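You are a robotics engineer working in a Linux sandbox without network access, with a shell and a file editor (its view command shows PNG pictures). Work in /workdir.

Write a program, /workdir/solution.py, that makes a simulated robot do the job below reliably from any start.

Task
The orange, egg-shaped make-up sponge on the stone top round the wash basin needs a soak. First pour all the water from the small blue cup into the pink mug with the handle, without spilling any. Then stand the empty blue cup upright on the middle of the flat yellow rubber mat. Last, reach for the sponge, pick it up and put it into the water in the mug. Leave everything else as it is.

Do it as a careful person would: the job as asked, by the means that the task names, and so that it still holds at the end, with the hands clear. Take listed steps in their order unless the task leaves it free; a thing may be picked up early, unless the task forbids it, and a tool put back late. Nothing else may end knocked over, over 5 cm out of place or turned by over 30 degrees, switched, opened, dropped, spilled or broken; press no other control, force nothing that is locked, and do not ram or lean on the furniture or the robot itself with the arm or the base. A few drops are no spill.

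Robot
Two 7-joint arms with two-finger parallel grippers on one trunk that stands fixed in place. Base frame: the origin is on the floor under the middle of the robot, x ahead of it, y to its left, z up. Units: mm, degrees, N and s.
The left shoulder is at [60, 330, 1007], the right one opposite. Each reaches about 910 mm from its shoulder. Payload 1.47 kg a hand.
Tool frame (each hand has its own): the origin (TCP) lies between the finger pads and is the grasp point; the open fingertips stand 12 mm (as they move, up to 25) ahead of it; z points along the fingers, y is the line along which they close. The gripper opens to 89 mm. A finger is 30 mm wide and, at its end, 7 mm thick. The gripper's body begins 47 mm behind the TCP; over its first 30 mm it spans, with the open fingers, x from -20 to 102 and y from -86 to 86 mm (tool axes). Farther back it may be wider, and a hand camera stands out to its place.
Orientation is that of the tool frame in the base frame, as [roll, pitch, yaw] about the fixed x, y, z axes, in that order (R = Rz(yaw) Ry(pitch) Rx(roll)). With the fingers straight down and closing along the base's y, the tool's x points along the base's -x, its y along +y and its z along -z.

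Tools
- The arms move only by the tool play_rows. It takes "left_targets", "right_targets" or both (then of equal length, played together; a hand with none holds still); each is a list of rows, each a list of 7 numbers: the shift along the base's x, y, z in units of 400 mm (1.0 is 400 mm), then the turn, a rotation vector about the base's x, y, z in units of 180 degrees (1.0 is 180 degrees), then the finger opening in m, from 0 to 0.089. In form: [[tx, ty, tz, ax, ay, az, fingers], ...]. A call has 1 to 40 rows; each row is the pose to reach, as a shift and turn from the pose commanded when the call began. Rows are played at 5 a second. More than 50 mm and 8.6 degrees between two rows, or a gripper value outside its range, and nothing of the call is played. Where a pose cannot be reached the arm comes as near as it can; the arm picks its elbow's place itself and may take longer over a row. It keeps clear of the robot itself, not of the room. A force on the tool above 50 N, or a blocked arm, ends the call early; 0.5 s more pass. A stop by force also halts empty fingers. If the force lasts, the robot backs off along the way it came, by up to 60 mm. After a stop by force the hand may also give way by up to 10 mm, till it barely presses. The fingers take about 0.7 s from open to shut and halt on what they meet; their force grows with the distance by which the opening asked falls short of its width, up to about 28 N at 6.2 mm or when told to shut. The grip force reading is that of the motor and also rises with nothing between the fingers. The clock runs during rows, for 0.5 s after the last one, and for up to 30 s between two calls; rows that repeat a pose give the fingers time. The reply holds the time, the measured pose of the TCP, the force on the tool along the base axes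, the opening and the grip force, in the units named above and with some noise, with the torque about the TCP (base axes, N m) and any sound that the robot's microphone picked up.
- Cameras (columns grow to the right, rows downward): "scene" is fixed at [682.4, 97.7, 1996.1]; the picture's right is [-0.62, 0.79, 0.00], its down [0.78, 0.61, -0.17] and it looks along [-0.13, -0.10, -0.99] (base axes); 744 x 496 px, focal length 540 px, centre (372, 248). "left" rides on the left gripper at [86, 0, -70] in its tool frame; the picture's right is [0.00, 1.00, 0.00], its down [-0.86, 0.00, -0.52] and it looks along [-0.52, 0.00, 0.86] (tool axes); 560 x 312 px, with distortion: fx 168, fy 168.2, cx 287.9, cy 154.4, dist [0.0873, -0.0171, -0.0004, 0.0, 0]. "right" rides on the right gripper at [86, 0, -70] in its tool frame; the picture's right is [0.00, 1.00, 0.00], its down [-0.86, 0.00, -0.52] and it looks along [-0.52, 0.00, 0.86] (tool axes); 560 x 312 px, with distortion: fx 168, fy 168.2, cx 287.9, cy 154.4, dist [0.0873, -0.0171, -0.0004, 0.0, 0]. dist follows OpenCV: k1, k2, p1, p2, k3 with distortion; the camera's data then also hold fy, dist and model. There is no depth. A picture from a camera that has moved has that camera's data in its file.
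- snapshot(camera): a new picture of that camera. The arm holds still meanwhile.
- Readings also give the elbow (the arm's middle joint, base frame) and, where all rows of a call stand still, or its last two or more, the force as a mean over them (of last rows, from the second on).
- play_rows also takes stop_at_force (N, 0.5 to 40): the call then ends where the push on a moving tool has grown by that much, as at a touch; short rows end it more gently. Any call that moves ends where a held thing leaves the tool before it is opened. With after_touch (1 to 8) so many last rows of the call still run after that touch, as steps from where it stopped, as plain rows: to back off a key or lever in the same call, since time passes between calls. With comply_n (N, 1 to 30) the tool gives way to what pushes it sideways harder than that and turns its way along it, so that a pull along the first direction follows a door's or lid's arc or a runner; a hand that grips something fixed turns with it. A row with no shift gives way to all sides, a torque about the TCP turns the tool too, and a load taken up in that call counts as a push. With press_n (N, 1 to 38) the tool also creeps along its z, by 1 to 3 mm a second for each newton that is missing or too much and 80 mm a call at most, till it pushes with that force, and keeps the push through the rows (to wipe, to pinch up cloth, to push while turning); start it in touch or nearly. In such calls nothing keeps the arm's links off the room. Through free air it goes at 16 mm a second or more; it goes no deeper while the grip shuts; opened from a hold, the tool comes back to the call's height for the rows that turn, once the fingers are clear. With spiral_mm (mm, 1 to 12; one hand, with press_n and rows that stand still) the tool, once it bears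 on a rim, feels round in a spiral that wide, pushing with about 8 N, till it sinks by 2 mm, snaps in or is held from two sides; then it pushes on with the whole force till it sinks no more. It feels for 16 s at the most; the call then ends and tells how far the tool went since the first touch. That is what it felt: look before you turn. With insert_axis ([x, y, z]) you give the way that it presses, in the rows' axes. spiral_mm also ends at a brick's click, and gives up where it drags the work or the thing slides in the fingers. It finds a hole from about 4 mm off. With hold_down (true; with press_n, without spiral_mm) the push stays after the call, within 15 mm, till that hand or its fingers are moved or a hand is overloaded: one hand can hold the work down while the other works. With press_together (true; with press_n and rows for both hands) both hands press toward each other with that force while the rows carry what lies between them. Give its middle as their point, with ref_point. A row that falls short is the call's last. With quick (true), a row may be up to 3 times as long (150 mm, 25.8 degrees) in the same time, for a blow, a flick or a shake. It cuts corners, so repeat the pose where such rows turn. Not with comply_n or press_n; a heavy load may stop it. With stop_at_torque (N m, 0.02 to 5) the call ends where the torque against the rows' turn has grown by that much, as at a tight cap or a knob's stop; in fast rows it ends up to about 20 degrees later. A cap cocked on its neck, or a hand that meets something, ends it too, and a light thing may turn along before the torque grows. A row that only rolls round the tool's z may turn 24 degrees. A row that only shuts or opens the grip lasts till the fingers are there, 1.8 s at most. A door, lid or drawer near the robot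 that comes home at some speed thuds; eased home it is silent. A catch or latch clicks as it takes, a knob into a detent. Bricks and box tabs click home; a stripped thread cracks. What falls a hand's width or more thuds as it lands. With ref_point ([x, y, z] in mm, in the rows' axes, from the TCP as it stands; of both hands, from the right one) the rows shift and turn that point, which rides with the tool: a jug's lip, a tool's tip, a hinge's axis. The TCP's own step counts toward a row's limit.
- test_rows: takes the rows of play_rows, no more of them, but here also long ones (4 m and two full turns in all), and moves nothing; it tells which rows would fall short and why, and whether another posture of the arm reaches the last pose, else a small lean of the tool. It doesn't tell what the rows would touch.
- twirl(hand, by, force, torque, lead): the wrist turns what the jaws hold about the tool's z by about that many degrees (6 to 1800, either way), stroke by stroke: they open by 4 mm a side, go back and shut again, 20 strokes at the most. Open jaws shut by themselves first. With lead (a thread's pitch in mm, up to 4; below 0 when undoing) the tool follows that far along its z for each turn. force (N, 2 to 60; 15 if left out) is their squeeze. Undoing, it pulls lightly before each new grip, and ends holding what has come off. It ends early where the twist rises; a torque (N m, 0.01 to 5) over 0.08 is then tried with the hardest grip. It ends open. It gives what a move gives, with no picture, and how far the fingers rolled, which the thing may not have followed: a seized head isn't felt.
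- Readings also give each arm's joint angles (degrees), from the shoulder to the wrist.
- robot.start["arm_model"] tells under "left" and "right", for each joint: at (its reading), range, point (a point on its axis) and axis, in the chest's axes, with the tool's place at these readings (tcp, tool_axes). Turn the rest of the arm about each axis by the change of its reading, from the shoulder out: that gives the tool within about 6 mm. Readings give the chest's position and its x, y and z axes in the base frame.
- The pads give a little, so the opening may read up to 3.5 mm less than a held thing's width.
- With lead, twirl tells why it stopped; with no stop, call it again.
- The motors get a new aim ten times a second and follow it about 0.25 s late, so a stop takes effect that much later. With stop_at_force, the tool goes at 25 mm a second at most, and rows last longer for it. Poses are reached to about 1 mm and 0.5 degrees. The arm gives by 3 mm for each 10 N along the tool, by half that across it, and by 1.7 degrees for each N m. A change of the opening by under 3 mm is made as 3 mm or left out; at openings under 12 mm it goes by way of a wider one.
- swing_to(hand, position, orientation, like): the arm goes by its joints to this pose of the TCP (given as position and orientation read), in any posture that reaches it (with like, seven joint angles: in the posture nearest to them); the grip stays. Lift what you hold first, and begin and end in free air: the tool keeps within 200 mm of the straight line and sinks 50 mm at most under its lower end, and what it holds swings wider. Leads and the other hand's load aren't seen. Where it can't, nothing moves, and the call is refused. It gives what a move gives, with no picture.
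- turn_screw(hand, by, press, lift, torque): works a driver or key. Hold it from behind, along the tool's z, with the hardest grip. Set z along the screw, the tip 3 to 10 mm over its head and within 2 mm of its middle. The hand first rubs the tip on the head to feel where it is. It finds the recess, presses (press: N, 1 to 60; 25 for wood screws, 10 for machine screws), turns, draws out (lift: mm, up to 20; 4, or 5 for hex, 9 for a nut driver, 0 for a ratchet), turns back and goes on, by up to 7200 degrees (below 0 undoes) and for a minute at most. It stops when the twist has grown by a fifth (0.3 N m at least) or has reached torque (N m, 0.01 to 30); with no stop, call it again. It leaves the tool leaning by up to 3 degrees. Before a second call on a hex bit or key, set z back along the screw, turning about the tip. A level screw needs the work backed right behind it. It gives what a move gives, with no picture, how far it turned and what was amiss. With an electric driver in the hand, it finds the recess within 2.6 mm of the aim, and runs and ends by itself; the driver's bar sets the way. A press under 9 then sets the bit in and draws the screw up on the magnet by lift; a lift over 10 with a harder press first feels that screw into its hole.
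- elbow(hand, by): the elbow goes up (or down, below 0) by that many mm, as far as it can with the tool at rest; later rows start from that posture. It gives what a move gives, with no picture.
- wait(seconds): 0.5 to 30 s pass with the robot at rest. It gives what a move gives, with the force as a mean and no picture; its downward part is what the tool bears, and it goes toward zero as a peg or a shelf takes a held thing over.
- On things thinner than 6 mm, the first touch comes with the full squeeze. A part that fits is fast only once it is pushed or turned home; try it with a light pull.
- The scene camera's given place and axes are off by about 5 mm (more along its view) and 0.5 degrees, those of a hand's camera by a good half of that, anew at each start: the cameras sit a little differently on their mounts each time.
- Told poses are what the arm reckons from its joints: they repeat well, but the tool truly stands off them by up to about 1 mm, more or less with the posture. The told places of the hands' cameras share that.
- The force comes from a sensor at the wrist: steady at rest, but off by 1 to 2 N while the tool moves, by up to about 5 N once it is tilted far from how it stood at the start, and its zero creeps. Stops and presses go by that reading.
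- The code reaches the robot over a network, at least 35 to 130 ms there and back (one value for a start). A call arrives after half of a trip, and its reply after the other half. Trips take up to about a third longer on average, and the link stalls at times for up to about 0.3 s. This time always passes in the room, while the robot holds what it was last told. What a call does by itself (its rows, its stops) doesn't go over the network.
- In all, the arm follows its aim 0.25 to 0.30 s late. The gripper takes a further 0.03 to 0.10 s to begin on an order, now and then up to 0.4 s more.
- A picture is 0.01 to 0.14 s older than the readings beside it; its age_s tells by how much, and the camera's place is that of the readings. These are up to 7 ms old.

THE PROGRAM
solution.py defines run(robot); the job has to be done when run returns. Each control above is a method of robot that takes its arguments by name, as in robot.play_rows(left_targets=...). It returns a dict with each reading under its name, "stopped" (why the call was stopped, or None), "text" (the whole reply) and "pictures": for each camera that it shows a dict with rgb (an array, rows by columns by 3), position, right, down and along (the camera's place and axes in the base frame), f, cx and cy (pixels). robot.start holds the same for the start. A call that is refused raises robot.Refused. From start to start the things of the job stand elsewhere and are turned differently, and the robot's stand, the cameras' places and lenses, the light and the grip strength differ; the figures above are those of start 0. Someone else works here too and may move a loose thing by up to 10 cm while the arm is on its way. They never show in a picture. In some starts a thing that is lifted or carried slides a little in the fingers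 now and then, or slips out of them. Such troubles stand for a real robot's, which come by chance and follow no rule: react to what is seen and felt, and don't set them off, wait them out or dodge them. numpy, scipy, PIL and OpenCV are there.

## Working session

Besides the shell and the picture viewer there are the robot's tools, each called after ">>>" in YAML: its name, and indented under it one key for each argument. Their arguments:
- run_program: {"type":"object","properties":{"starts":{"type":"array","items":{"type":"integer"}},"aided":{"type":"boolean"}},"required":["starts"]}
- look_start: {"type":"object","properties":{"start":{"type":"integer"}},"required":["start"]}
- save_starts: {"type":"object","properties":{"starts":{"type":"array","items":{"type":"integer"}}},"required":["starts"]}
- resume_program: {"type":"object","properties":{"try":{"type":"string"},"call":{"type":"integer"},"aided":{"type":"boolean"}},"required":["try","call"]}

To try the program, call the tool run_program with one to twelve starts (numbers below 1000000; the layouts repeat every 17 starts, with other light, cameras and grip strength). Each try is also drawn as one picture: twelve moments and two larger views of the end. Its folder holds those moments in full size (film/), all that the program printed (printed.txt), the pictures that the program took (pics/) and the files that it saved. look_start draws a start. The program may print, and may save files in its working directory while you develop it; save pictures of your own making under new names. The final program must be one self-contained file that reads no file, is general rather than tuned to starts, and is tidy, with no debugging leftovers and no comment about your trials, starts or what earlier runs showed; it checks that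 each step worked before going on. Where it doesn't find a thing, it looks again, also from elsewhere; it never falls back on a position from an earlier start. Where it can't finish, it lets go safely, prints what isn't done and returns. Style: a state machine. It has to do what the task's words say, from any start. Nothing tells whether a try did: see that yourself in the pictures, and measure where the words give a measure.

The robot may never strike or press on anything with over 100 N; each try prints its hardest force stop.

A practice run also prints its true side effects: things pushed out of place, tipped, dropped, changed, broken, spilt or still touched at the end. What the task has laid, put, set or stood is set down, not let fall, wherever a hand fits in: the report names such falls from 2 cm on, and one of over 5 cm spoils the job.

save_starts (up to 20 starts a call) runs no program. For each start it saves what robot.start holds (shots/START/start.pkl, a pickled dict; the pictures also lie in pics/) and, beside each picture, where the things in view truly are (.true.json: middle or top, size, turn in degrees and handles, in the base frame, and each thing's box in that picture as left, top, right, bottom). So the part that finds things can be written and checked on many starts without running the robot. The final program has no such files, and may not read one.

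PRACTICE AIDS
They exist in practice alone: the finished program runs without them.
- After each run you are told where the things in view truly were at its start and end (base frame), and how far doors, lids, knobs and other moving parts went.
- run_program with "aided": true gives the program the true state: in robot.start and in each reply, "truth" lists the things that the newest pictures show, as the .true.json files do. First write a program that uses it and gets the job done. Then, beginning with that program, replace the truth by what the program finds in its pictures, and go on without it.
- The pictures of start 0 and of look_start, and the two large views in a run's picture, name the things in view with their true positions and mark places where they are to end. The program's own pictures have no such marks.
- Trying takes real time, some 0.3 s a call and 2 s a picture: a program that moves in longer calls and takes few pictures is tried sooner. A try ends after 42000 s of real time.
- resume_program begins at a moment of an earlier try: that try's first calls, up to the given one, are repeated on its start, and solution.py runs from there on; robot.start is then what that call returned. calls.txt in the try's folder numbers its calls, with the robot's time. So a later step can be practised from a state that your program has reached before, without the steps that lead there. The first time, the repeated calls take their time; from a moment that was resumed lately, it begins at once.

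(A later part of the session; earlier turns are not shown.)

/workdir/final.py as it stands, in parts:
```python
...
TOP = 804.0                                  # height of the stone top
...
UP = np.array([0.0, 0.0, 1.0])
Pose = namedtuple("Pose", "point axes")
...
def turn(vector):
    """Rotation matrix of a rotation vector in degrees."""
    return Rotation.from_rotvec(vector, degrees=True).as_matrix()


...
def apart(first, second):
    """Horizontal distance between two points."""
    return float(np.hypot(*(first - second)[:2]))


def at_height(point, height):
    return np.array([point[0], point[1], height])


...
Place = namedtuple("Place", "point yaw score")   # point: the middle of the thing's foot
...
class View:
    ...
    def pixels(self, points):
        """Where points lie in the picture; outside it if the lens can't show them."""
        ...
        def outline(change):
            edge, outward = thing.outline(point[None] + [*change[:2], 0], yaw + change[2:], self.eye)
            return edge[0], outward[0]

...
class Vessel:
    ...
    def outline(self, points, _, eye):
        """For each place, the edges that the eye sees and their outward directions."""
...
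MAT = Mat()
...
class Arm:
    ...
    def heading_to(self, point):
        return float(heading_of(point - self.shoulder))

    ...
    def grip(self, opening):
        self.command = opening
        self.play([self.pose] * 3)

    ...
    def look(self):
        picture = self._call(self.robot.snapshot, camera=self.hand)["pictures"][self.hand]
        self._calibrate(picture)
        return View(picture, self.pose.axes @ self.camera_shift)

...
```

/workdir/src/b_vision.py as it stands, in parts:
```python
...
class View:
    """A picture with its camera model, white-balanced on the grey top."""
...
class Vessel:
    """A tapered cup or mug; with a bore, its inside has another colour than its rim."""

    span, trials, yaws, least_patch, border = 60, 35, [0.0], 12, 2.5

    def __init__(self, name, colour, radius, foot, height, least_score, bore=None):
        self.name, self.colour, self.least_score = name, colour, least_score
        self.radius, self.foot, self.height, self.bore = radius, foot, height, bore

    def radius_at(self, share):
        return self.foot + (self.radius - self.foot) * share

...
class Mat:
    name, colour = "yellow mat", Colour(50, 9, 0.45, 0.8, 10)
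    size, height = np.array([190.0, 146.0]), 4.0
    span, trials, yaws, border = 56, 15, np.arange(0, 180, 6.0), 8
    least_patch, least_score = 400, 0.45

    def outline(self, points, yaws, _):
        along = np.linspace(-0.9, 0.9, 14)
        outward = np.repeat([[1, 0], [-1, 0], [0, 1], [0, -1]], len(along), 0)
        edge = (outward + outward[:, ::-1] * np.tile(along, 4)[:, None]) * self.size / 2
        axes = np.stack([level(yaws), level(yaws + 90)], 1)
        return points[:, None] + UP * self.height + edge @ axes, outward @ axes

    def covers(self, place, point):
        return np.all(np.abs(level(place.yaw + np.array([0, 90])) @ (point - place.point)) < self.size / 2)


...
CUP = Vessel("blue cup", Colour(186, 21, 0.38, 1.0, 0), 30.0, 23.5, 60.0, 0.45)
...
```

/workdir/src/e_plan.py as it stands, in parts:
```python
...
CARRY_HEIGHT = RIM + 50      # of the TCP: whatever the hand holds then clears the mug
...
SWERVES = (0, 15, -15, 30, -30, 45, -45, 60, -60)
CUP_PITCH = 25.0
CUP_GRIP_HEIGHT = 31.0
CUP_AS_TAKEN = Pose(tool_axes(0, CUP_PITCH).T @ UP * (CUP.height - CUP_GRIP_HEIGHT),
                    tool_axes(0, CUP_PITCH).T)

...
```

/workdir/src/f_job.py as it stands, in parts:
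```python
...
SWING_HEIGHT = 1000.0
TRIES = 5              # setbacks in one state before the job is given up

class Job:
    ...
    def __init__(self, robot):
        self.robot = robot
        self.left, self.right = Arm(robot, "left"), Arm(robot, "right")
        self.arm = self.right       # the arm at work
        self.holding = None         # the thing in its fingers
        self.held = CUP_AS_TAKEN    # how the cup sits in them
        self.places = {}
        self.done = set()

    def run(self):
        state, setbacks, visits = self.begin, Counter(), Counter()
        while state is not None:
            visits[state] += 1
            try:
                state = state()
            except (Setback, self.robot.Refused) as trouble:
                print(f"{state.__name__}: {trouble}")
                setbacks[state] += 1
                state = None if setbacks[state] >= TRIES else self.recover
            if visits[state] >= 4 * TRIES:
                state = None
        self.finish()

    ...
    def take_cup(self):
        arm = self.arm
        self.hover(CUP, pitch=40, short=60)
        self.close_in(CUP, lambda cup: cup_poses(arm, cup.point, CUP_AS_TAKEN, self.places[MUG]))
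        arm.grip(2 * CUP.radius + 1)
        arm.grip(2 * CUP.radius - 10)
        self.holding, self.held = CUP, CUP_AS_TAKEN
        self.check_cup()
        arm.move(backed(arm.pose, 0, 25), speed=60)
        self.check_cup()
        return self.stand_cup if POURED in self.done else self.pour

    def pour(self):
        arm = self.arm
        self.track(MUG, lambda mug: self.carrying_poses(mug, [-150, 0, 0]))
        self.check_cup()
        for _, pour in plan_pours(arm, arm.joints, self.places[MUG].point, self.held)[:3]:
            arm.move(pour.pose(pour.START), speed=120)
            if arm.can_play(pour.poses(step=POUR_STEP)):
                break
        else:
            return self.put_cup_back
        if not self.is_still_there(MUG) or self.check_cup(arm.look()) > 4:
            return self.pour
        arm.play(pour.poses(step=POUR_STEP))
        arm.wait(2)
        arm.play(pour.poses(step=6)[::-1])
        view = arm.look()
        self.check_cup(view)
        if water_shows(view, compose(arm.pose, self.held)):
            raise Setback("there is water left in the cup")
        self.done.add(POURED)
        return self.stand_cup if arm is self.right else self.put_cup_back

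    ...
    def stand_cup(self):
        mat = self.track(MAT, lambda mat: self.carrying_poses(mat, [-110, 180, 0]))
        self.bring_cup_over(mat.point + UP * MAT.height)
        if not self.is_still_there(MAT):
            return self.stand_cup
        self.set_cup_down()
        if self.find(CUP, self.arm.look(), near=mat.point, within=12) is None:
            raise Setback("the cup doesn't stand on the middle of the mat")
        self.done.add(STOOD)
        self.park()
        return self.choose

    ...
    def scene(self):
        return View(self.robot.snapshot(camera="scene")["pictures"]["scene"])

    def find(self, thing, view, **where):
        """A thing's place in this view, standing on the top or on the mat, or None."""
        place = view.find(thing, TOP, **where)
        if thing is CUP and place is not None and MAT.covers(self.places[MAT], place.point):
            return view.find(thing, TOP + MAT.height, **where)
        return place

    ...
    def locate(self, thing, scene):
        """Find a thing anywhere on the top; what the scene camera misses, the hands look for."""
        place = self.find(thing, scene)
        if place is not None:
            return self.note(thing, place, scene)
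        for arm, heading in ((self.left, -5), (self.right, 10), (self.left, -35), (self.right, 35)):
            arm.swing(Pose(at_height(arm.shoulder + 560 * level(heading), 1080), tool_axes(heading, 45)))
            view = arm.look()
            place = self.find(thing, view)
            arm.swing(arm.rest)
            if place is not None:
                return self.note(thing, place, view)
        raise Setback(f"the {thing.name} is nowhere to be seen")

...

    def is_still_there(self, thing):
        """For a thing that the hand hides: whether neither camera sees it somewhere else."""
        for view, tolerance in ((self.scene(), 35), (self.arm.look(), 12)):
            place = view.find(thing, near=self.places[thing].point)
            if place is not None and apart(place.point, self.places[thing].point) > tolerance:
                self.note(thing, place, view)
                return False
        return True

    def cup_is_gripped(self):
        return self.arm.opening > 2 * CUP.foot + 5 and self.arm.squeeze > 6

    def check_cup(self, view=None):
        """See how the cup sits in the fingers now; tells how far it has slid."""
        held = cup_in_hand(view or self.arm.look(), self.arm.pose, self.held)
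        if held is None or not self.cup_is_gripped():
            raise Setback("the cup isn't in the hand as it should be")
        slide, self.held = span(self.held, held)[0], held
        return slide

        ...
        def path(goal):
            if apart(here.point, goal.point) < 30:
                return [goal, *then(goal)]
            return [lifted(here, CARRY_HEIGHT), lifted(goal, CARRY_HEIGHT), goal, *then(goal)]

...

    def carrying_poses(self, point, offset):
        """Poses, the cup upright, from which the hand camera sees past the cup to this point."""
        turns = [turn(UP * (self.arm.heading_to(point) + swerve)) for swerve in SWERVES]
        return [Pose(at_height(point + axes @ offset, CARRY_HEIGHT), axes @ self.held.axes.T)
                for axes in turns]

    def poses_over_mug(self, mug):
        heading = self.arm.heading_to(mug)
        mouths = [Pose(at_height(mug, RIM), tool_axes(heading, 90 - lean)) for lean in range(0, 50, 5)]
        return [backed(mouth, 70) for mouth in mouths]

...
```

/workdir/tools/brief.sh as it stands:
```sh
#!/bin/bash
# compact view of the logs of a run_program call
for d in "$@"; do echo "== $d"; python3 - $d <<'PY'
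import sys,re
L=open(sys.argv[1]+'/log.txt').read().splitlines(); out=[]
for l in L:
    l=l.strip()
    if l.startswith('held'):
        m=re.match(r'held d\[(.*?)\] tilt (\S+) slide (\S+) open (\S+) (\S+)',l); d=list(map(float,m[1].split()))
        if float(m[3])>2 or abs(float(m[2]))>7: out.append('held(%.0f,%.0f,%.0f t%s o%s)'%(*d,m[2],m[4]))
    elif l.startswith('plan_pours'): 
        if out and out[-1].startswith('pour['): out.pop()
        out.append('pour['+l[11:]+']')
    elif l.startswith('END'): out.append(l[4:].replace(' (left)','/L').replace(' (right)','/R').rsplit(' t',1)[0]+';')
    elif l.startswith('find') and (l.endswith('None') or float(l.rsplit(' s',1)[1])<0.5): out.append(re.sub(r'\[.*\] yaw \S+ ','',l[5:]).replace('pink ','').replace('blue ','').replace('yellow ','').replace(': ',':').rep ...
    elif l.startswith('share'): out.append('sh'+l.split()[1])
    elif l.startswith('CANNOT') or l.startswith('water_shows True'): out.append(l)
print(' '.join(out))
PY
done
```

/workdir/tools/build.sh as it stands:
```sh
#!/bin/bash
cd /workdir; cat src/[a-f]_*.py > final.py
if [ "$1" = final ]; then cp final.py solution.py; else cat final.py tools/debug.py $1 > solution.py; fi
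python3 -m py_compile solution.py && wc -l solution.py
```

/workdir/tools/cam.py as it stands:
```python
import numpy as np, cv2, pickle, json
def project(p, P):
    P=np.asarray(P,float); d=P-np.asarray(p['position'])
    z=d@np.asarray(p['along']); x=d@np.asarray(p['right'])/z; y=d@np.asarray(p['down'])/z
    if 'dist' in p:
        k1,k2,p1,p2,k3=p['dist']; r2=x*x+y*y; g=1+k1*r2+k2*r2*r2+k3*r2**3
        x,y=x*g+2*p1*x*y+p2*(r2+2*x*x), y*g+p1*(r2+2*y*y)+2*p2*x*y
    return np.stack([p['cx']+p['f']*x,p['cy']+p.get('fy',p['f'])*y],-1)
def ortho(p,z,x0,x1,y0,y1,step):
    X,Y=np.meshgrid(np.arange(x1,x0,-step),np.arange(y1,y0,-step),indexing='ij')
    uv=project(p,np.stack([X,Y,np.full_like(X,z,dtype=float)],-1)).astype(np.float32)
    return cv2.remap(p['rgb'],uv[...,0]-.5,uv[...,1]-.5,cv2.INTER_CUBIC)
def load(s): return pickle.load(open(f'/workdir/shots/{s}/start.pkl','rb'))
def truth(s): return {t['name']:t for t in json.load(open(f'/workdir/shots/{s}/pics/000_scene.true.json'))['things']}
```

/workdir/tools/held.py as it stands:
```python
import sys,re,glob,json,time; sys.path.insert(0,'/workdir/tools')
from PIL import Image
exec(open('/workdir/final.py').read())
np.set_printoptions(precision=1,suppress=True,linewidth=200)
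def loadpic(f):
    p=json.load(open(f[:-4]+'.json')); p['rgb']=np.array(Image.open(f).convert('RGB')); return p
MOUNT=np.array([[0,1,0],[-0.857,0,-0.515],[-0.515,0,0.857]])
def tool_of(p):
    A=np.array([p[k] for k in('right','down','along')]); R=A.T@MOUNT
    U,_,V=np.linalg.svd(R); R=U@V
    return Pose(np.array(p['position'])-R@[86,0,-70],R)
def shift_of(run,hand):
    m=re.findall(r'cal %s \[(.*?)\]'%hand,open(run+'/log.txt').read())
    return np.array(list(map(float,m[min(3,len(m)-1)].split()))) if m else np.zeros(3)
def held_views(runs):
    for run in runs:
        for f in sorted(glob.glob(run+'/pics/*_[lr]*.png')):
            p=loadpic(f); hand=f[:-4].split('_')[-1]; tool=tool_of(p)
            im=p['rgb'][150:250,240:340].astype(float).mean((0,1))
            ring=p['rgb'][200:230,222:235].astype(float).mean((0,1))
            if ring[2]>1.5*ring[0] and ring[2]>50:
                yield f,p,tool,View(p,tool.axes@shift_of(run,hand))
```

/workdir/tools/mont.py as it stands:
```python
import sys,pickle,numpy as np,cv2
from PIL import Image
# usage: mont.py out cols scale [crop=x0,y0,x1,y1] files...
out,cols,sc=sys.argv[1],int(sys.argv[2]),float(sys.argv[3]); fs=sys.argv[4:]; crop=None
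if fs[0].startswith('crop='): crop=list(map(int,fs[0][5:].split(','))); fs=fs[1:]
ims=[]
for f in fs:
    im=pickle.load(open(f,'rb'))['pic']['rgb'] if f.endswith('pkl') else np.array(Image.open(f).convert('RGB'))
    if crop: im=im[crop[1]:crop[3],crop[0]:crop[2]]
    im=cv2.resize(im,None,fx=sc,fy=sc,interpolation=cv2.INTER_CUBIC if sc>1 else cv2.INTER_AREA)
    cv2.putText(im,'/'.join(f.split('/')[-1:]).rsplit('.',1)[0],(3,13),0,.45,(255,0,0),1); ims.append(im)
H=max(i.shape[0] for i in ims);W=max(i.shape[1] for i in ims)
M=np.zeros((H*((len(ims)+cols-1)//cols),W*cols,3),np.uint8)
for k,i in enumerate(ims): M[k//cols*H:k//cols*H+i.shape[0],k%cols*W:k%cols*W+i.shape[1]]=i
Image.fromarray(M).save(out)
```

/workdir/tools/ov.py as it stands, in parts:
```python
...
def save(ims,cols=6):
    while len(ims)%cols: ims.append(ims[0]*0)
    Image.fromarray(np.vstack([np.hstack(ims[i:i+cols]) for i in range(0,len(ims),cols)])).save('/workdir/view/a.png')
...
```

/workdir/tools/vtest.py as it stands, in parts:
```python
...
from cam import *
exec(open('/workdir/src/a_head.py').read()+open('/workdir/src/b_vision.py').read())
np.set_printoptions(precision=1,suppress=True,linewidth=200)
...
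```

>>> run_program:
  starts: [190,177,178,179,180,181]

```text
start 190: the program ran to its end; ended at 58 s after 40 calls; force stops 0; side effects: none; picture: runs/015_start190/film.png
truly, at the start (base frame, mm): dosing cup middle [727.0, -378.0, 834.0], turned 81.0 degrees; pink tooth mug middle [551.0, -92.0, 862.0], turned 76.0 degrees; silicone soap mat middle [590.0, -400.0, 806.0], turned -90.0 degrees; make-up sponge middle [780.0, 348.0, 821.0]
truly, at the end (base frame, mm): dosing cup middle [728.0, -378.0, 834.0], turned 81.0 degrees; pink tooth mug middle [551.0, -92.0, 862.0], turned 76.0 degrees; silicone soap mat middle [590.0, -400.0, 806.0], turned -90.0 degrees; make-up sponge middle [780.0, 348.0, 821.0]; face mask sachet middle [572.0, -578.0, 878.0], turned 180.0 degrees; face mask sachet middle [575.0, -587.0, 879.0], turned 180.0 degrees; serum cap middle [665.0, -560.0, 937.0], turned -65.0 degrees; face towel middle [675.0, -454.0, 1428.0], its own corners [[567.0, -542.0, 1338.0], [788.0, -380.0, 1352.0], [778.0, -376.0, 1303.0], [567.0, -535.0, 1317.0]], 9% lying open
pour: the pink mug doesn't show in the hand camera
pour: the pink mug doesn't show in the hand camera
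pour: the pink mug doesn't show in the hand camera
pour: the pink mug doesn't show in the hand camera
pour: the pink mug doesn't show in the hand camera
NOT DONE: pour the water into the mug
NOT DONE: stand the cup on the mat
NOT DONE: put the sponge into the mug

start 177: the program ran to its end; ended at 103 s after 68 calls; force stops 0; side effects: none; picture: runs/015_start177/film.png
truly, at the start (base frame, mm): dosing cup middle [522.0, -182.0, 834.0], turned -26.0 degrees; pink tooth mug middle [592.0, 108.0, 862.0], turned -158.0 degrees; silicone soap mat middle [590.0, -400.0, 806.0], turned -90.0 degrees; make-up sponge middle [793.0, 232.0, 821.0]
truly, at the end (base frame, mm): dosing cup middle [583.0, -402.0, 838.0], turned -44.0 degrees; pink tooth mug middle [592.0, 108.0, 862.0], turned -159.0 degrees; silicone soap mat middle [590.0, -400.0, 806.0], turned -90.0 degrees; make-up sponge middle [609.0, 118.0, 828.0]; face mask sachet middle [572.0, -578.0, 878.0], turned -180.0 degrees; face mask sachet middle [575.0, -587.0, 879.0], turned -180.0 degrees; serum cap middle [665.0, -560.0, 937.0], turned -65.0 degrees
truly, parts that move: switch box cover turns from 0 (shut) to 120 (open) degrees: -0 at the start, -0 to -0 on the way, -0 at the end; vanity left door turns from 0 (shut) to 100 (open) degrees: 0 at the start, 0 to 0 on the way, 0 at the end; vanity right door turns from 0 (shut) to 84 (open) degrees: 0 at the start, 0 to 0 on the way, 0 at the end; basin tap lever turns from 0 (shut) to 25 (open) degrees: -0 at the start, -0 to -0 on the way, -0 at the end
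done: pour the water into the mug
done: stand the cup on the mat
done: put the sponge into the mug

start 178: the program ran to its end; ended at 121 s after 80 calls; force stops 0; side effects: none; picture: runs/015_start178/film.png
truly, at the start (base frame, mm): dosing cup middle [567.0, -61.0, 834.0], turned -76.0 degrees; pink tooth mug middle [581.0, 154.0, 862.0], turned -163.0 degrees; silicone soap mat middle [586.0, -302.0, 806.0], turned -82.0 degrees; make-up sponge middle [686.0, 400.0, 821.0]
truly, at the end (base frame, mm): dosing cup middle [578.0, -302.0, 838.0], turned -105.0 degrees; pink tooth mug middle [581.0, 154.0, 862.0], turned -163.0 degrees; silicone soap mat middle [586.0, -302.0, 806.0], turned -82.0 degrees; make-up sponge middle [600.0, 164.0, 831.0]; face mask sachet middle [572.0, -528.0, 878.0], turned -180.0 degrees; face mask sachet middle [575.0, -537.0, 879.0], turned -180.0 degrees; serum cap middle [665.0, -510.0, 937.0], turned -65.0 degrees; serum bottle middle [665.0, -510.0, 871.0], turned -65.0 degrees; face towel middle [675.0, -404.0, 1428.0], its own corners [[567.0, -492.0, 1338.0], [788.0, -330.0, 1352.0], [778.0, -326.0, 1303.0], [567.0, -485.0, 1317.0]], 9% lying open
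truly, parts that move: switch box cover turns from 0 (shut) to 120 (open) degrees: -0 at the start, -0 to -0 on the way, -0 at the end; vanity left door turns from 0 (shut) to 100 (open) degrees: 0 at the start, 0 to 0 on the way, 0 at the end; basin tap lever turns from 0 (shut) to 25 (open) degrees: -0 at the start, -0 to -0 on the way, -0 at the end
pour: the pink mug doesn't show in the hand camera
done: pour the water into the mug
done: stand the cup on the mat
done: put the sponge into the mug

start 179: the program ran to its end; ended at 105 s after 68 calls; force stops 0; side effects: none; picture: runs/015_start179/film.png
truly, at the start (base frame, mm): dosing cup middle [546.0, -140.0, 834.0], turned -66.0 degrees; pink tooth mug middle [543.0, -13.0, 862.0], turned -170.0 degrees; silicone soap mat middle [577.0, -359.0, 806.0], turned -151.0 degrees; make-up sponge middle [866.0, 257.0, 821.0]
truly, at the end (base frame, mm): dosing cup middle [574.0, -358.0, 838.0], turned -88.0 degrees; pink tooth mug middle [543.0, -13.0, 862.0], turned -170.0 degrees; silicone soap mat middle [577.0, -359.0, 806.0], turned -151.0 degrees; make-up sponge middle [565.0, -15.0, 828.0]; switch box cover middle [685.0, -554.0, 1219.0], turned to -0.0 degrees (shut 0.0, open 120.0); face mask sachet middle [572.0, -578.0, 878.0], turned 180.0 degrees; face mask sachet middle [575.0, -587.0, 879.0], turned 180.0 degrees; serum cap middle [665.0, -560.0, 937.0], turned -65.0 degrees; face towel middle [675.0, -454.0, 1428.0], its own corners [[567.0, -542.0, 1338.0], [788.0, -380.0, 1352.0], [778.0, -376.0, 1303.0], [567.0, -535.0, 1317.0]], 9% lying open
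truly, parts that move: switch box cover turns from 0 (shut) to 120 (open) degrees: -0 at the start, -0 to -0 on the way, -0 at the end; vanity left door turns from 0 (shut) to 100 (open) degrees: 0 at the start, 0 to 0 on the way, 0 at the end; basin tap lever turns from 0 (shut) to 25 (open) degrees: -0 at the start, -0 to -0 on the way, -0 at the end
done: pour the water into the mug
done: stand the cup on the mat
done: put the sponge into the mug

start 180: the program ran to its end; ended at 116 s after 74 calls; force stops 0; side effects: none; picture: runs/015_start180/film.png
truly, at the start (base frame, mm): dosing cup middle [572.0, 12.0, 834.0], turned -177.0 degrees; pink tooth mug middle [633.0, 177.0, 862.0], turned 75.0 degrees; silicone soap mat middle [636.0, -338.0, 806.0], turned 96.0 degrees; make-up sponge middle [795.0, 288.0, 821.0]
truly, at the end (base frame, mm): dosing cup middle [630.0, -339.0, 838.0], turned 144.0 degrees; pink tooth mug middle [633.0, 177.0, 862.0], turned 76.0 degrees; silicone soap mat middle [636.0, -338.0, 806.0], turned 96.0 degrees; make-up sponge middle [623.0, 150.0, 828.0]; face mask sachet middle [572.0, -528.0, 878.0], turned 180.0 degrees; face mask sachet middle [575.0, -537.0, 879.0], turned 180.0 degrees; serum cap middle [665.0, -510.0, 937.0], turned -65.0 degrees; serum bottle middle [665.0, -510.0, 871.0], turned -65.0 degrees; hair oil cap middle [732.0, -523.0, 954.0], turned -80.0 degrees
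truly, parts that move: switch box cover turns from 0 (shut) to 120 (open) degrees: -0 at the start, -0 to -0 on the way, -0 at the end; vanity left door turns from 0 (shut) to 100 (open) degrees: 0 at the start, 0 to 0 on the way, 0 at the end; basin tap lever turns from 0 (shut) to 25 (open) degrees: -0 at the start, -0 to -0 on the way, -0 at the end
done: pour the water into the mug
done: stand the cup on the mat
done: put the sponge into the mug

start 181: the program ran to its end; ended at 105 s after 68 calls; force stops 0; side effects: none; picture: runs/015_start181/film.png
truly, at the start (base frame, mm): dosing cup middle [569.0, -180.0, 834.0], turned -106.0 degrees; pink tooth mug middle [547.0, -6.0, 862.0], turned -7.0 degrees; silicone soap mat middle [574.0, -403.0, 806.0], turned -94.0 degrees; make-up sponge middle [868.0, 356.0, 821.0]
truly, at the end (base frame, mm): dosing cup middle [567.0, -404.0, 838.0], turned -128.0 degrees; pink tooth mug middle [547.0, -6.0, 862.0], turned -7.0 degrees; silicone soap mat middle [574.0, -403.0, 806.0], turned -94.0 degrees; make-up sponge middle [521.0, -10.0, 828.0]; switch box cover middle [685.0, -554.0, 1219.0], turned to -0.0 degrees (shut 0.0, open 120.0); face mask sachet middle [572.0, -578.0, 878.0], turned -180.0 degrees; serum cap middle [665.0, -560.0, 937.0], turned -65.0 degrees; face towel middle [675.0, -454.0, 1428.0], its own corners [[567.0, -542.0, 1338.0], [788.0, -380.0, 1352.0], [778.0, -376.0, 1303.0], [567.0, -535.0, 1317.0]], 9% lying open
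truly, parts that move: switch box cover turns from 0 (shut) to 120 (open) degrees: -0 at the start, -0 to -0 on the way, -0 at the end; vanity left door turns from 0 (shut) to 100 (open) degrees: 0 at the start, 0 to 0 on the way, 0 at the end; basin tap lever turns from 0 (shut) to 25 (open) degrees: -0 at the start, -0 to -0 on the way, -0 at the end; flush lever turns from 0 (shut) to 35 (open) degrees: -0 at the start, -0 to -0 on the way, -0 at the end
done: pour the water into the mug
done: stand the cup on the mat
done: put the sponge into the mug
```

```bash
cd /workdir; tools/brief.sh runs/015_*; for s in 177 181; do grep "held\|mat hand\|grip 89\|cup hand" runs/015_start$s/log.txt | cut -c1-90; echo; done;  grep "mug" runs/015_start190/log.txt | head; grep "mug" runs/015_start178/log.txt | head -8
```

```text
== runs/015_start177
begin/R; pour[40: 1.42 h29 28 0.5] choose/R; take_cup/R; pour[43: 1.40 h49 -28 -0.4] mug-hand:None held(-1,1,2 t2.0 o54.4) pour/R; held(-2,0,10 t-2.0 o52.8) mat-hand:None stand_cup/R; choose/L; sh0.99 take_sponge/L; sh1.00 sh0.11 sh0.92 soak/L; choose/L;
== runs/015_start178
begin/R; pour[34: 1.45 h33 40 0.5] choose/R; take_cup/R; mug-hand:None recover/R; mug-hand:s0.40 pour[45: 1.39 h32 28 0.6] mug-hand:None held(-1,-0,5 t4.0 o54.0) pour/R; held(-0,-1,8 t0.0 o53.1) pour[45: 1.37 h52 28 0.3] mug-hand:None pour/R; mat-hand:None stand_cup/R; choose/L; sh1.00 take_sponge/L; sh1.00 sh0.06 sh0.92 soak/L; choose/L;
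== runs/015_start179
begin/R; pour[8: 1.37 h33 28 0.2] choose/R; take_cup/R; held(1,-1,-4 t2.0 o57.6) pour[6: 1.40 h32 -28 -0.2] mug-hand:None pour/R; mat-hand:None stand_cup/R; cup-scene:s0.49 cup-scene:s0.49 choose/L; sh1.00 take_sponge/L; sh0.98 sh0.33 sh0.83 soak/L; cup-scene:s0.49 cup-scene:s0.48 choose/L;
== runs/015_start180
begin/R; pour[28: 1.49 h31 40 0.5] choose/R; take_cup/R; pour[44: 1.44 h31 40 0.5] mug-scene:s0.48 mug-hand:None pour/R; mat-hand:None cup-hand:s0.49 stand_cup/R; choose/L; sh1.00 take_sponge/L; sh1.00 sh1.00 sh0.09 sh0.77 soak/L; choose/L;
== runs/015_start181
begin/R; pour[4: 2.24 h-35 -40 -0.3] choose/R; take_cup/R; pour[10: 1.31 h35 -28 -0.3] mug-hand:None pour/R; mat-hand:None stand_cup/R; cup-scene:s0.48 choose/L; sh1.00 take_sponge/L; sh1.00 sh0.20 sh0.76 soak/L; cup-scene:s0.48 choose/L;
== runs/015_start190
begin/R; pour[19: 1.30 h24 -28 -0.3] choose/R; take_cup/R; mug-hand:None recover/R; mug-hand:None recover/R; mug-hand:None recover/R; mug-hand:None recover/R; mug-hand:None
   find blue cup hand: [ 521.5 -183.4] yaw 0 s0.94
   find blue cup hand: [ 521.5 -182.1] yaw 0 s0.91
   find blue cup hand: [ 521.7 -182.1] yaw 0 s1.00
   held d[-0.9  0.2  0.4] tilt 2.0 slide 1.0 open 56.4 20N
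   held d[-1.1 -0.   0.5] tilt 2.0 slide 0.3 open 56.4 20N
   held d[-1.4 -0.1  0.1] tilt 0.0 slide 0.5 open 56.4 20N
   held d[-1.3  0.6  2.3] tilt 2.0 slide 2.4 open 54.4 16N
   held d[-1.4  0.4  2.5] tilt 2.0 slide 0.3 open 54.4 16N
   find yellow mat hand: [ 585.8 -401.7] yaw 93 s0.67
   held d[-1.5  0.4  9.7] tilt -2.0 slide 7.2 open 52.8 16N
   held d[-1.1  0.1  8.4] tilt 0.0 slide 1.4 open 52.8 16N
   find yellow mat hand: None
   grip 89 -> 88.8 0.0N at [ 587.4 -403.   831.8] F[0.3, 0.7, -0.1]
   find blue cup hand: [ 588.1 -403.2] yaw 0 s0.70
   find blue cup hand: [ 584.9 -402.7] yaw 0 s0.67
   grip 89 -> 88.8 0.1N at [ 515.  -391.7 1000.1] F[0.4, 0.6, -0.5]
   grip 89 -> 88.8 0.0N at [567.3 130.5 999.4] F[0.0, 0.2, 0.4]
   grip 89 -> 88.8 0.1N at [ 369.8  442.8 1120. ] F[-0.1, -0.2, 0.2]

   find blue cup hand: [ 569.8 -181.1] yaw 0 s0.84
   find blue cup hand: [ 568.4 -180.3] yaw 0 s0.96
   find blue cup hand: [ 568.6 -179.6] yaw 0 s0.99
   held d[ 1.   0.4 -0.6] tilt 2.0 slide 1.2 open 56.6 22N
   held d[ 0.5  0.2 -0.6] tilt 2.0 slide 0.6 open 56.6 21N
   held d[ 0.9 -0.2 -0.8] tilt 2.0 slide 0.7 open 56.6 21N
   held d[ 0.9  0.1 -1.1] tilt 0.0 slide 0.5 open 56.6 21N
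   held d[ 0.6  0.4 -0.9] tilt 2.0 slide 0.4 open 56.6 21N
   find yellow mat hand: [ 568.1 -404.5] yaw 87 s0.70
   held d[1.7 0.4 0.2] tilt 0.0 slide 1.5 open 56.2 16N
   held d[ 2.2  0.3 -0.7] tilt 2.0 slide 1.0 open 56.2 16N
   find yellow mat hand: None
   grip 89 -> 88.9 0.0N at [ 566.2 -404.   838.4] F[-2.5, -1.7, -0.9]
   find blue cup hand: [ 572.3 -404.9] yaw 0 s0.64
   find blue cup hand: [ 569.7 -404.5] yaw 0 s0.60
   grip 89 -> 88.9 0.1N at [ 494.3 -393.7 1000.4] F[-2.6, -1.5, -0.9]
   grip 89 -> 88.9 0.0N at [ 491.5   20.9 1000.3] F[-0.2, 0.1, -0.3]
   grip 89 -> 88.9 0.1N at [ 370.   442.9 1120. ] F[-0.5, 0.2, 0.2]

   find pink mug scene: [ 540.2 -117. ] yaw 0 s0.86
   find pink mug hand: None
   find pink mug scene: [ 540.5 -117. ] yaw 0 s0.77
   find pink mug hand: None
   find pink mug scene: [ 540.5 -117.1] yaw 0 s0.78
   find pink mug hand: None
   find pink mug scene: [ 540.5 -117.1] yaw 0 s0.76
   find pink mug hand: None
   find pink mug scene: [ 540.5 -117. ] yaw 0 s0.76
   find pink mug hand: None
   find pink mug scene: [598.5 164.9] yaw 0 s0.75
   find pink mug hand: None
   find pink mug scene: [597.3 164.8] yaw 0 s0.85
   find pink mug hand: [598.6 155.8] yaw 0 s0.40
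   find pink mug scene: [596.8 164.4] yaw 0 s0.52
   find pink mug hand: None
   find pink mug hand: [601.3 160.2] yaw 0 s0.62
   find pink mug scene: [596.7 164.5] yaw 0 s0.50
```

```bash
cd /workdir; ls runs/015_start190/pics | grep png | tr '\n' ' '; ls runs/015_start178/pics | grep png | tr '\n' ' '; python3 tools/mont.py view/a.png 2 1.1 runs/015_start190/pics/0{11,20}_right.png runs/015_start178/pics/0{19,24}_right.png 2>&1 | tail -1
```

```text
000_left.png 000_right.png 000_scene.png 004_scene.png 007_right.png 009_right.png 011_right.png 015_right.png 017_right.png 020_right.png 021_scene.png 024_right.png 025_scene.png 028_right.png 029_scene.png 031_right.png 032_scene.png 034_right.png 035_scene.png 036_right.png 039_right.png 000_left.png 000_right.png 000_scene.png 004_scene.png 007_right.png 009_right.png 011_right.png 015_right.png 017_right.png 020_right.png 021_scene.png 024_right.png 025_right.png 029_scene.png 030_right.png 031_right.png 033_right.png 034_right.png 038_scene.png 039_right.png 040_right.png 046_right.png 048_right.png 049_right.png 052_right.png 053_scene.png 054_right.png 059_right.png 064_scene.png 066_left.png 070_left.png 072_left.png 076_left.png 078_left.png 079_left.png 088_left.png 091_left.png 095_scene.png FileNotFoundError: [Errno 2] No such file or directory: 'runs/015_start178/pics/019_right.png'
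```

```bash
cd /workdir; python3 tools/mont.py view/a.png 2 1.1 runs/015_start190/pics/0{11,20}_right.png runs/015_start178/pics/0{20,24}_right.png 2>&1 | tail -1
```

```text
(no output)
```

View /workdir/view/a.png

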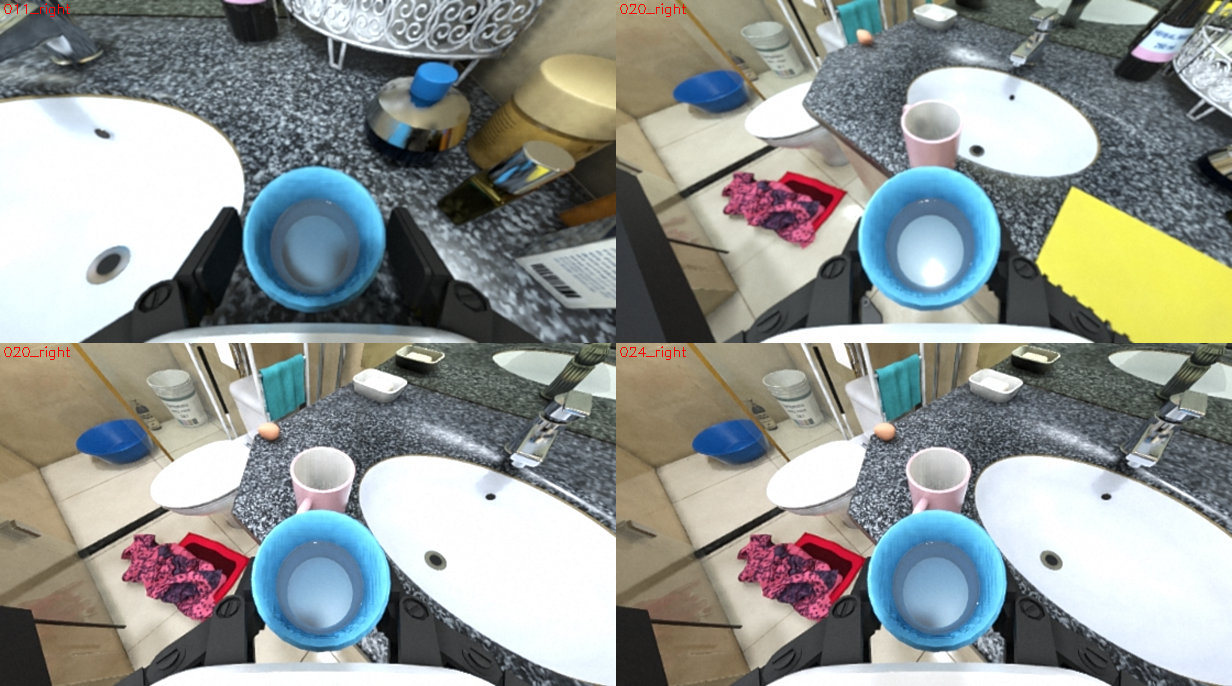

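```bash
cd /workdir; cat > /tmp/t6.py <<'EOF'
import sys; sys.path.insert(0,'/workdir/tools')
from held import *
ims=[]
for run,true in (('015_start177',(590,-400,-90)),('015_start178',(586,-302,-82)),('015_start181',(574,-403,-94)),('015_start180',(636,-338,96))):
    best=None
    for f,p,tool,v in held_views(['runs/'+run]):
        if abs(tool.point[2]-969)<3 and tool.point[1]<-80:
            pl=v.find(MAT,near=np.array([true[0],true[1],0]))
            if pl and pl.score>.55: best=f,p,v,pl
    f,p,v,pl=best; im=cv2.resize(p['rgb'],None,fx=2,fy=2,interpolation=cv2.INTER_CUBIC)
    for place,c in ((pl,(255,0,0)),(Place(np.array([true[0],true[1],TOP]),true[2],0),(0,0,255))):
        e=v.pixels(MAT.outline(place.point[None],np.array([place.yaw]),0)[0])[0]
        for q in e: cv2.circle(im,tuple(np.round(q*2+.5).astype(int).tolist()),2,c,-1)
    print(f,pl); ims.append(im[130:560,600:])
Image.fromarray(np.vstack([np.hstack(ims[:2]),np.hstack(ims[2:])])).save('view/a.png')
EOF
python3 /tmp/t6.py
```

```text
runs/015_start177/pics/035_right.png Place(point=array([ 589.7, -402. ,  804. ]), yaw=np.float64(90.43764547576049), score=0.6694251298904419)
runs/015_start178/pics/049_right.png Place(point=array([ 580.9, -303.8,  804. ]), yaw=np.float64(99.43493526814598), score=0.6428224444389343)
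runs/015_start181/pics/035_right.png Place(point=array([ 568.2, -405. ,  804. ]), yaw=np.float64(87.57242273821174), score=0.7023451924324036)
runs/015_start180/pics/035_right.png Place(point=array([ 632.7, -338.1,  804. ]), yaw=np.float64(96.71200393934495), score=0.7988896369934082)
```

View /workdir/view/a.png

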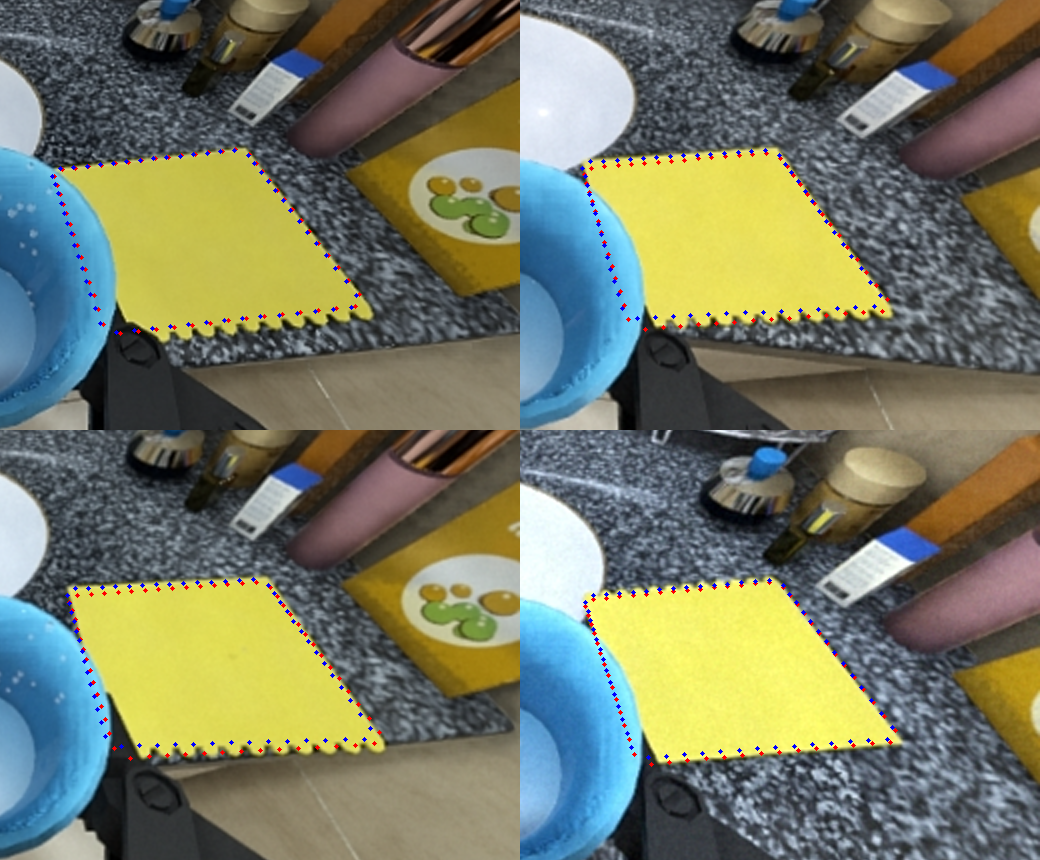

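```bash
cd /workdir; python3 -c "
import sys; sys.path.insert(0,'tools')
from cam import *
print(truth(3)['silicone soap mat'])"; python3 - <<'EOF'
def sub(f,a,b):
    s=open(f).read(); assert s.count(a)==1,(f,a,s.count(a)); open(f,'w').write(s.replace(a,b))
sub('src/b_vision.py','''span, trials, yaws, least_patch, border = 60, 35, [0.0], 12, 2.5''','''span, trials, yaws, least_patch = 60, 35, [0.0], 12''')
sub('src/b_vision.py','''self.height, self.bore = radius, foot, height, bore
''','''self.height, self.bore = radius, foot, height, bore
        self.border = 5.0 if bore is None else (radius - bore) / 2
''')
sub('src/b_vision.py','np.array([190.0, 146.0])','np.array([191.0, 150.0])')
s=open('src/f_job.py').read()
i=s.index('    def is_still_there'); j=s.index('    def check_cup(')
s=s[:i]+'''    def is_still_there(self, thing):
        """Whether the scene camera shows a thing under the hand as it did at its last look."""
        before = self.overhead[thing]
        now = self.overhead[thing] = self.find(thing, self.scene(), near=self.places[thing].point)
        if now is None or before is None:
            return now is before
        return apart(now.point, before.point) < 6

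    def cup_is_gripped(self):
        return self.arm.opening > CUP_SQUEEZED + 0.8 and self.arm.squeeze > 3

'''+s[j:]
i=s.index('    def carrying_poses'); j=s.index('    def poses_over_mug')
s=s[:i]+'''    def carrying_poses(self, point, offsets):
        """Poses, the cup upright, from which the hand camera sees past the cup to this point.

        The offsets, ahead and to the left of the point, take turns after setbacks.
        """
        ahead, aside = offsets[sum(self.setbacks.values()) % len(offsets)]
        heading = self.arm.heading_to(point) + np.degrees(aside / apart(point, self.arm.shoulder))
        turns = [turn(UP * (heading + swerve)) for swerve in SWERVES]
        return [Pose(at_height(point + axes @ [ahead, aside, 0], CARRY_HEIGHT), axes @ self.held.axes.T)
                for axes in turns]

'''+s[j:]
open('src/f_job.py','w').write(s)
sub('src/f_job.py','self.carrying_poses(mug, [-150, 0, 0])','self.carrying_poses(mug, MUG_VIEWS)')
sub('src/f_job.py','self.carrying_poses(mat, [-110, 180, 0])','self.carrying_poses(mat, MAT_VIEWS)')
sub('src/f_job.py','''TRIES = 5 ''','''MUG_VIEWS = ((-80, -105), (-80, 105), (-130, -70))
MAT_VIEWS = ((-100, 195), (-60, 210), (-140, 170))
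TRIES = 5 ''')
sub('src/f_job.py','''        self.places = {}
        self.done = set()
''','''        self.places = {}            # the best knowledge of where the things are
        self.overhead = {}          # where the scene camera saw them last
        self.done = set()
        self.setbacks = Counter()
''')
sub('src/f_job.py','state, setbacks, visits = self.begin, Counter(), Counter()','state, visits = self.begin, Counter()')
sub('src/f_job.py','''                setbacks[state] += 1
                state = None if setbacks[state]''','''                self.setbacks[state] += 1
                state = None if self.setbacks[state]''')
sub('src/f_job.py','''        place = self.find(thing, scene)
        if place is not None:''','''        place = self.overhead[thing] = self.find(thing, scene)
        if place is not None:''')
sub('src/f_job.py','arm.grip(2 * CUP.radius - 10)','arm.grip(CUP_SQUEEZED)')
sub('src/e_plan.py','''CUP_GRIP_HEIGHT = 31.0
''','''CUP_GRIP_HEIGHT = 31.0
CUP_SQUEEZED = 50.0
''')
EOF
tools/build.sh; cat > /tmp/t7.py <<'EOF'
import sys; sys.path.insert(0,'/workdir/tools')
from held import *
for run in sorted(glob.glob('runs/01[45]*')):
    fs=sorted(glob.glob(run+'/pics/*scene.png')); o=[]
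    for f in (fs[0],fs[-1]):
        v=View(loadpic(f)); 
        for b in (2.5,5):
            CUP.border=b; p=v.find(CUP); o.append('None' if p is None else '%s %.2f'%(p.point[:2].round(),p.score))
    print(run[5:],*o)
EOF
python3 /tmp/t7.py
```

```text
{'name': 'silicone soap mat', 'centre': [590.0, -400.0, 806.0], 'size': [190.0, 150.0, 4.0], 'yaw': -90.0, 'tilt': 0, 'foot_top_z': [804.0, 808.0], 'box': [295, 122, 363, 193]}
1124 solution.py
014_start172 [571.   7.] 0.64 [572.   7.] 0.69 [ 598. -340.] 0.63 [ 598. -340.] 0.97
014_start173 [ 728. -370.] 0.73 [ 728. -370.] 0.84 [ 728. -369.] 0.67 [ 728. -369.] 0.83
014_start174 [ 545. -204.] 0.92 [ 545. -204.] 0.97 [ 627. -369.] 0.59 [ 627. -369.] 0.82
014_start175 [567. -79.] 0.95 [567. -79.] 0.99 [ 611. -297.] 0.50 [ 612. -297.] 0.66
014_start176 [562. -57.] 0.87 [562. -57.] 0.95 [ 582. -319.] 0.56 [ 582. -319.] 0.79
015_start177 [ 529. -186.] 0.97 [ 529. -186.] 1.00 [ 590. -407.] 0.57 [ 590. -407.] 0.82
015_start178 [567. -57.] 0.79 [567. -57.] 0.87 [ 578. -299.] 0.55 [ 578. -299.] 0.72
015_start179 [ 547. -138.] 0.74 [ 547. -138.] 0.85 [ 575. -357.] 0.49 [ 575. -357.] 0.62
015_start180 [579.  17.] 0.62 [579.  17.] 0.93 [ 634. -333.] 0.51 [ 634. -333.] 0.60
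015_start181 [ 571. -173.] 0.93 [ 571. -173.] 0.97 [ 569. -397.] 0.53 [ 569. -397.] 0.73
015_start190 [ 719. -385.] 0.85 [ 719. -385.] 0.98 None None
```

```bash
cd /workdir; sed -i 's/np.array(\[191.0, 150.0\])/np.array([190.0, 150.0])/' src/b_vision.py; tools/build.sh
```

```text
1124 solution.py
```

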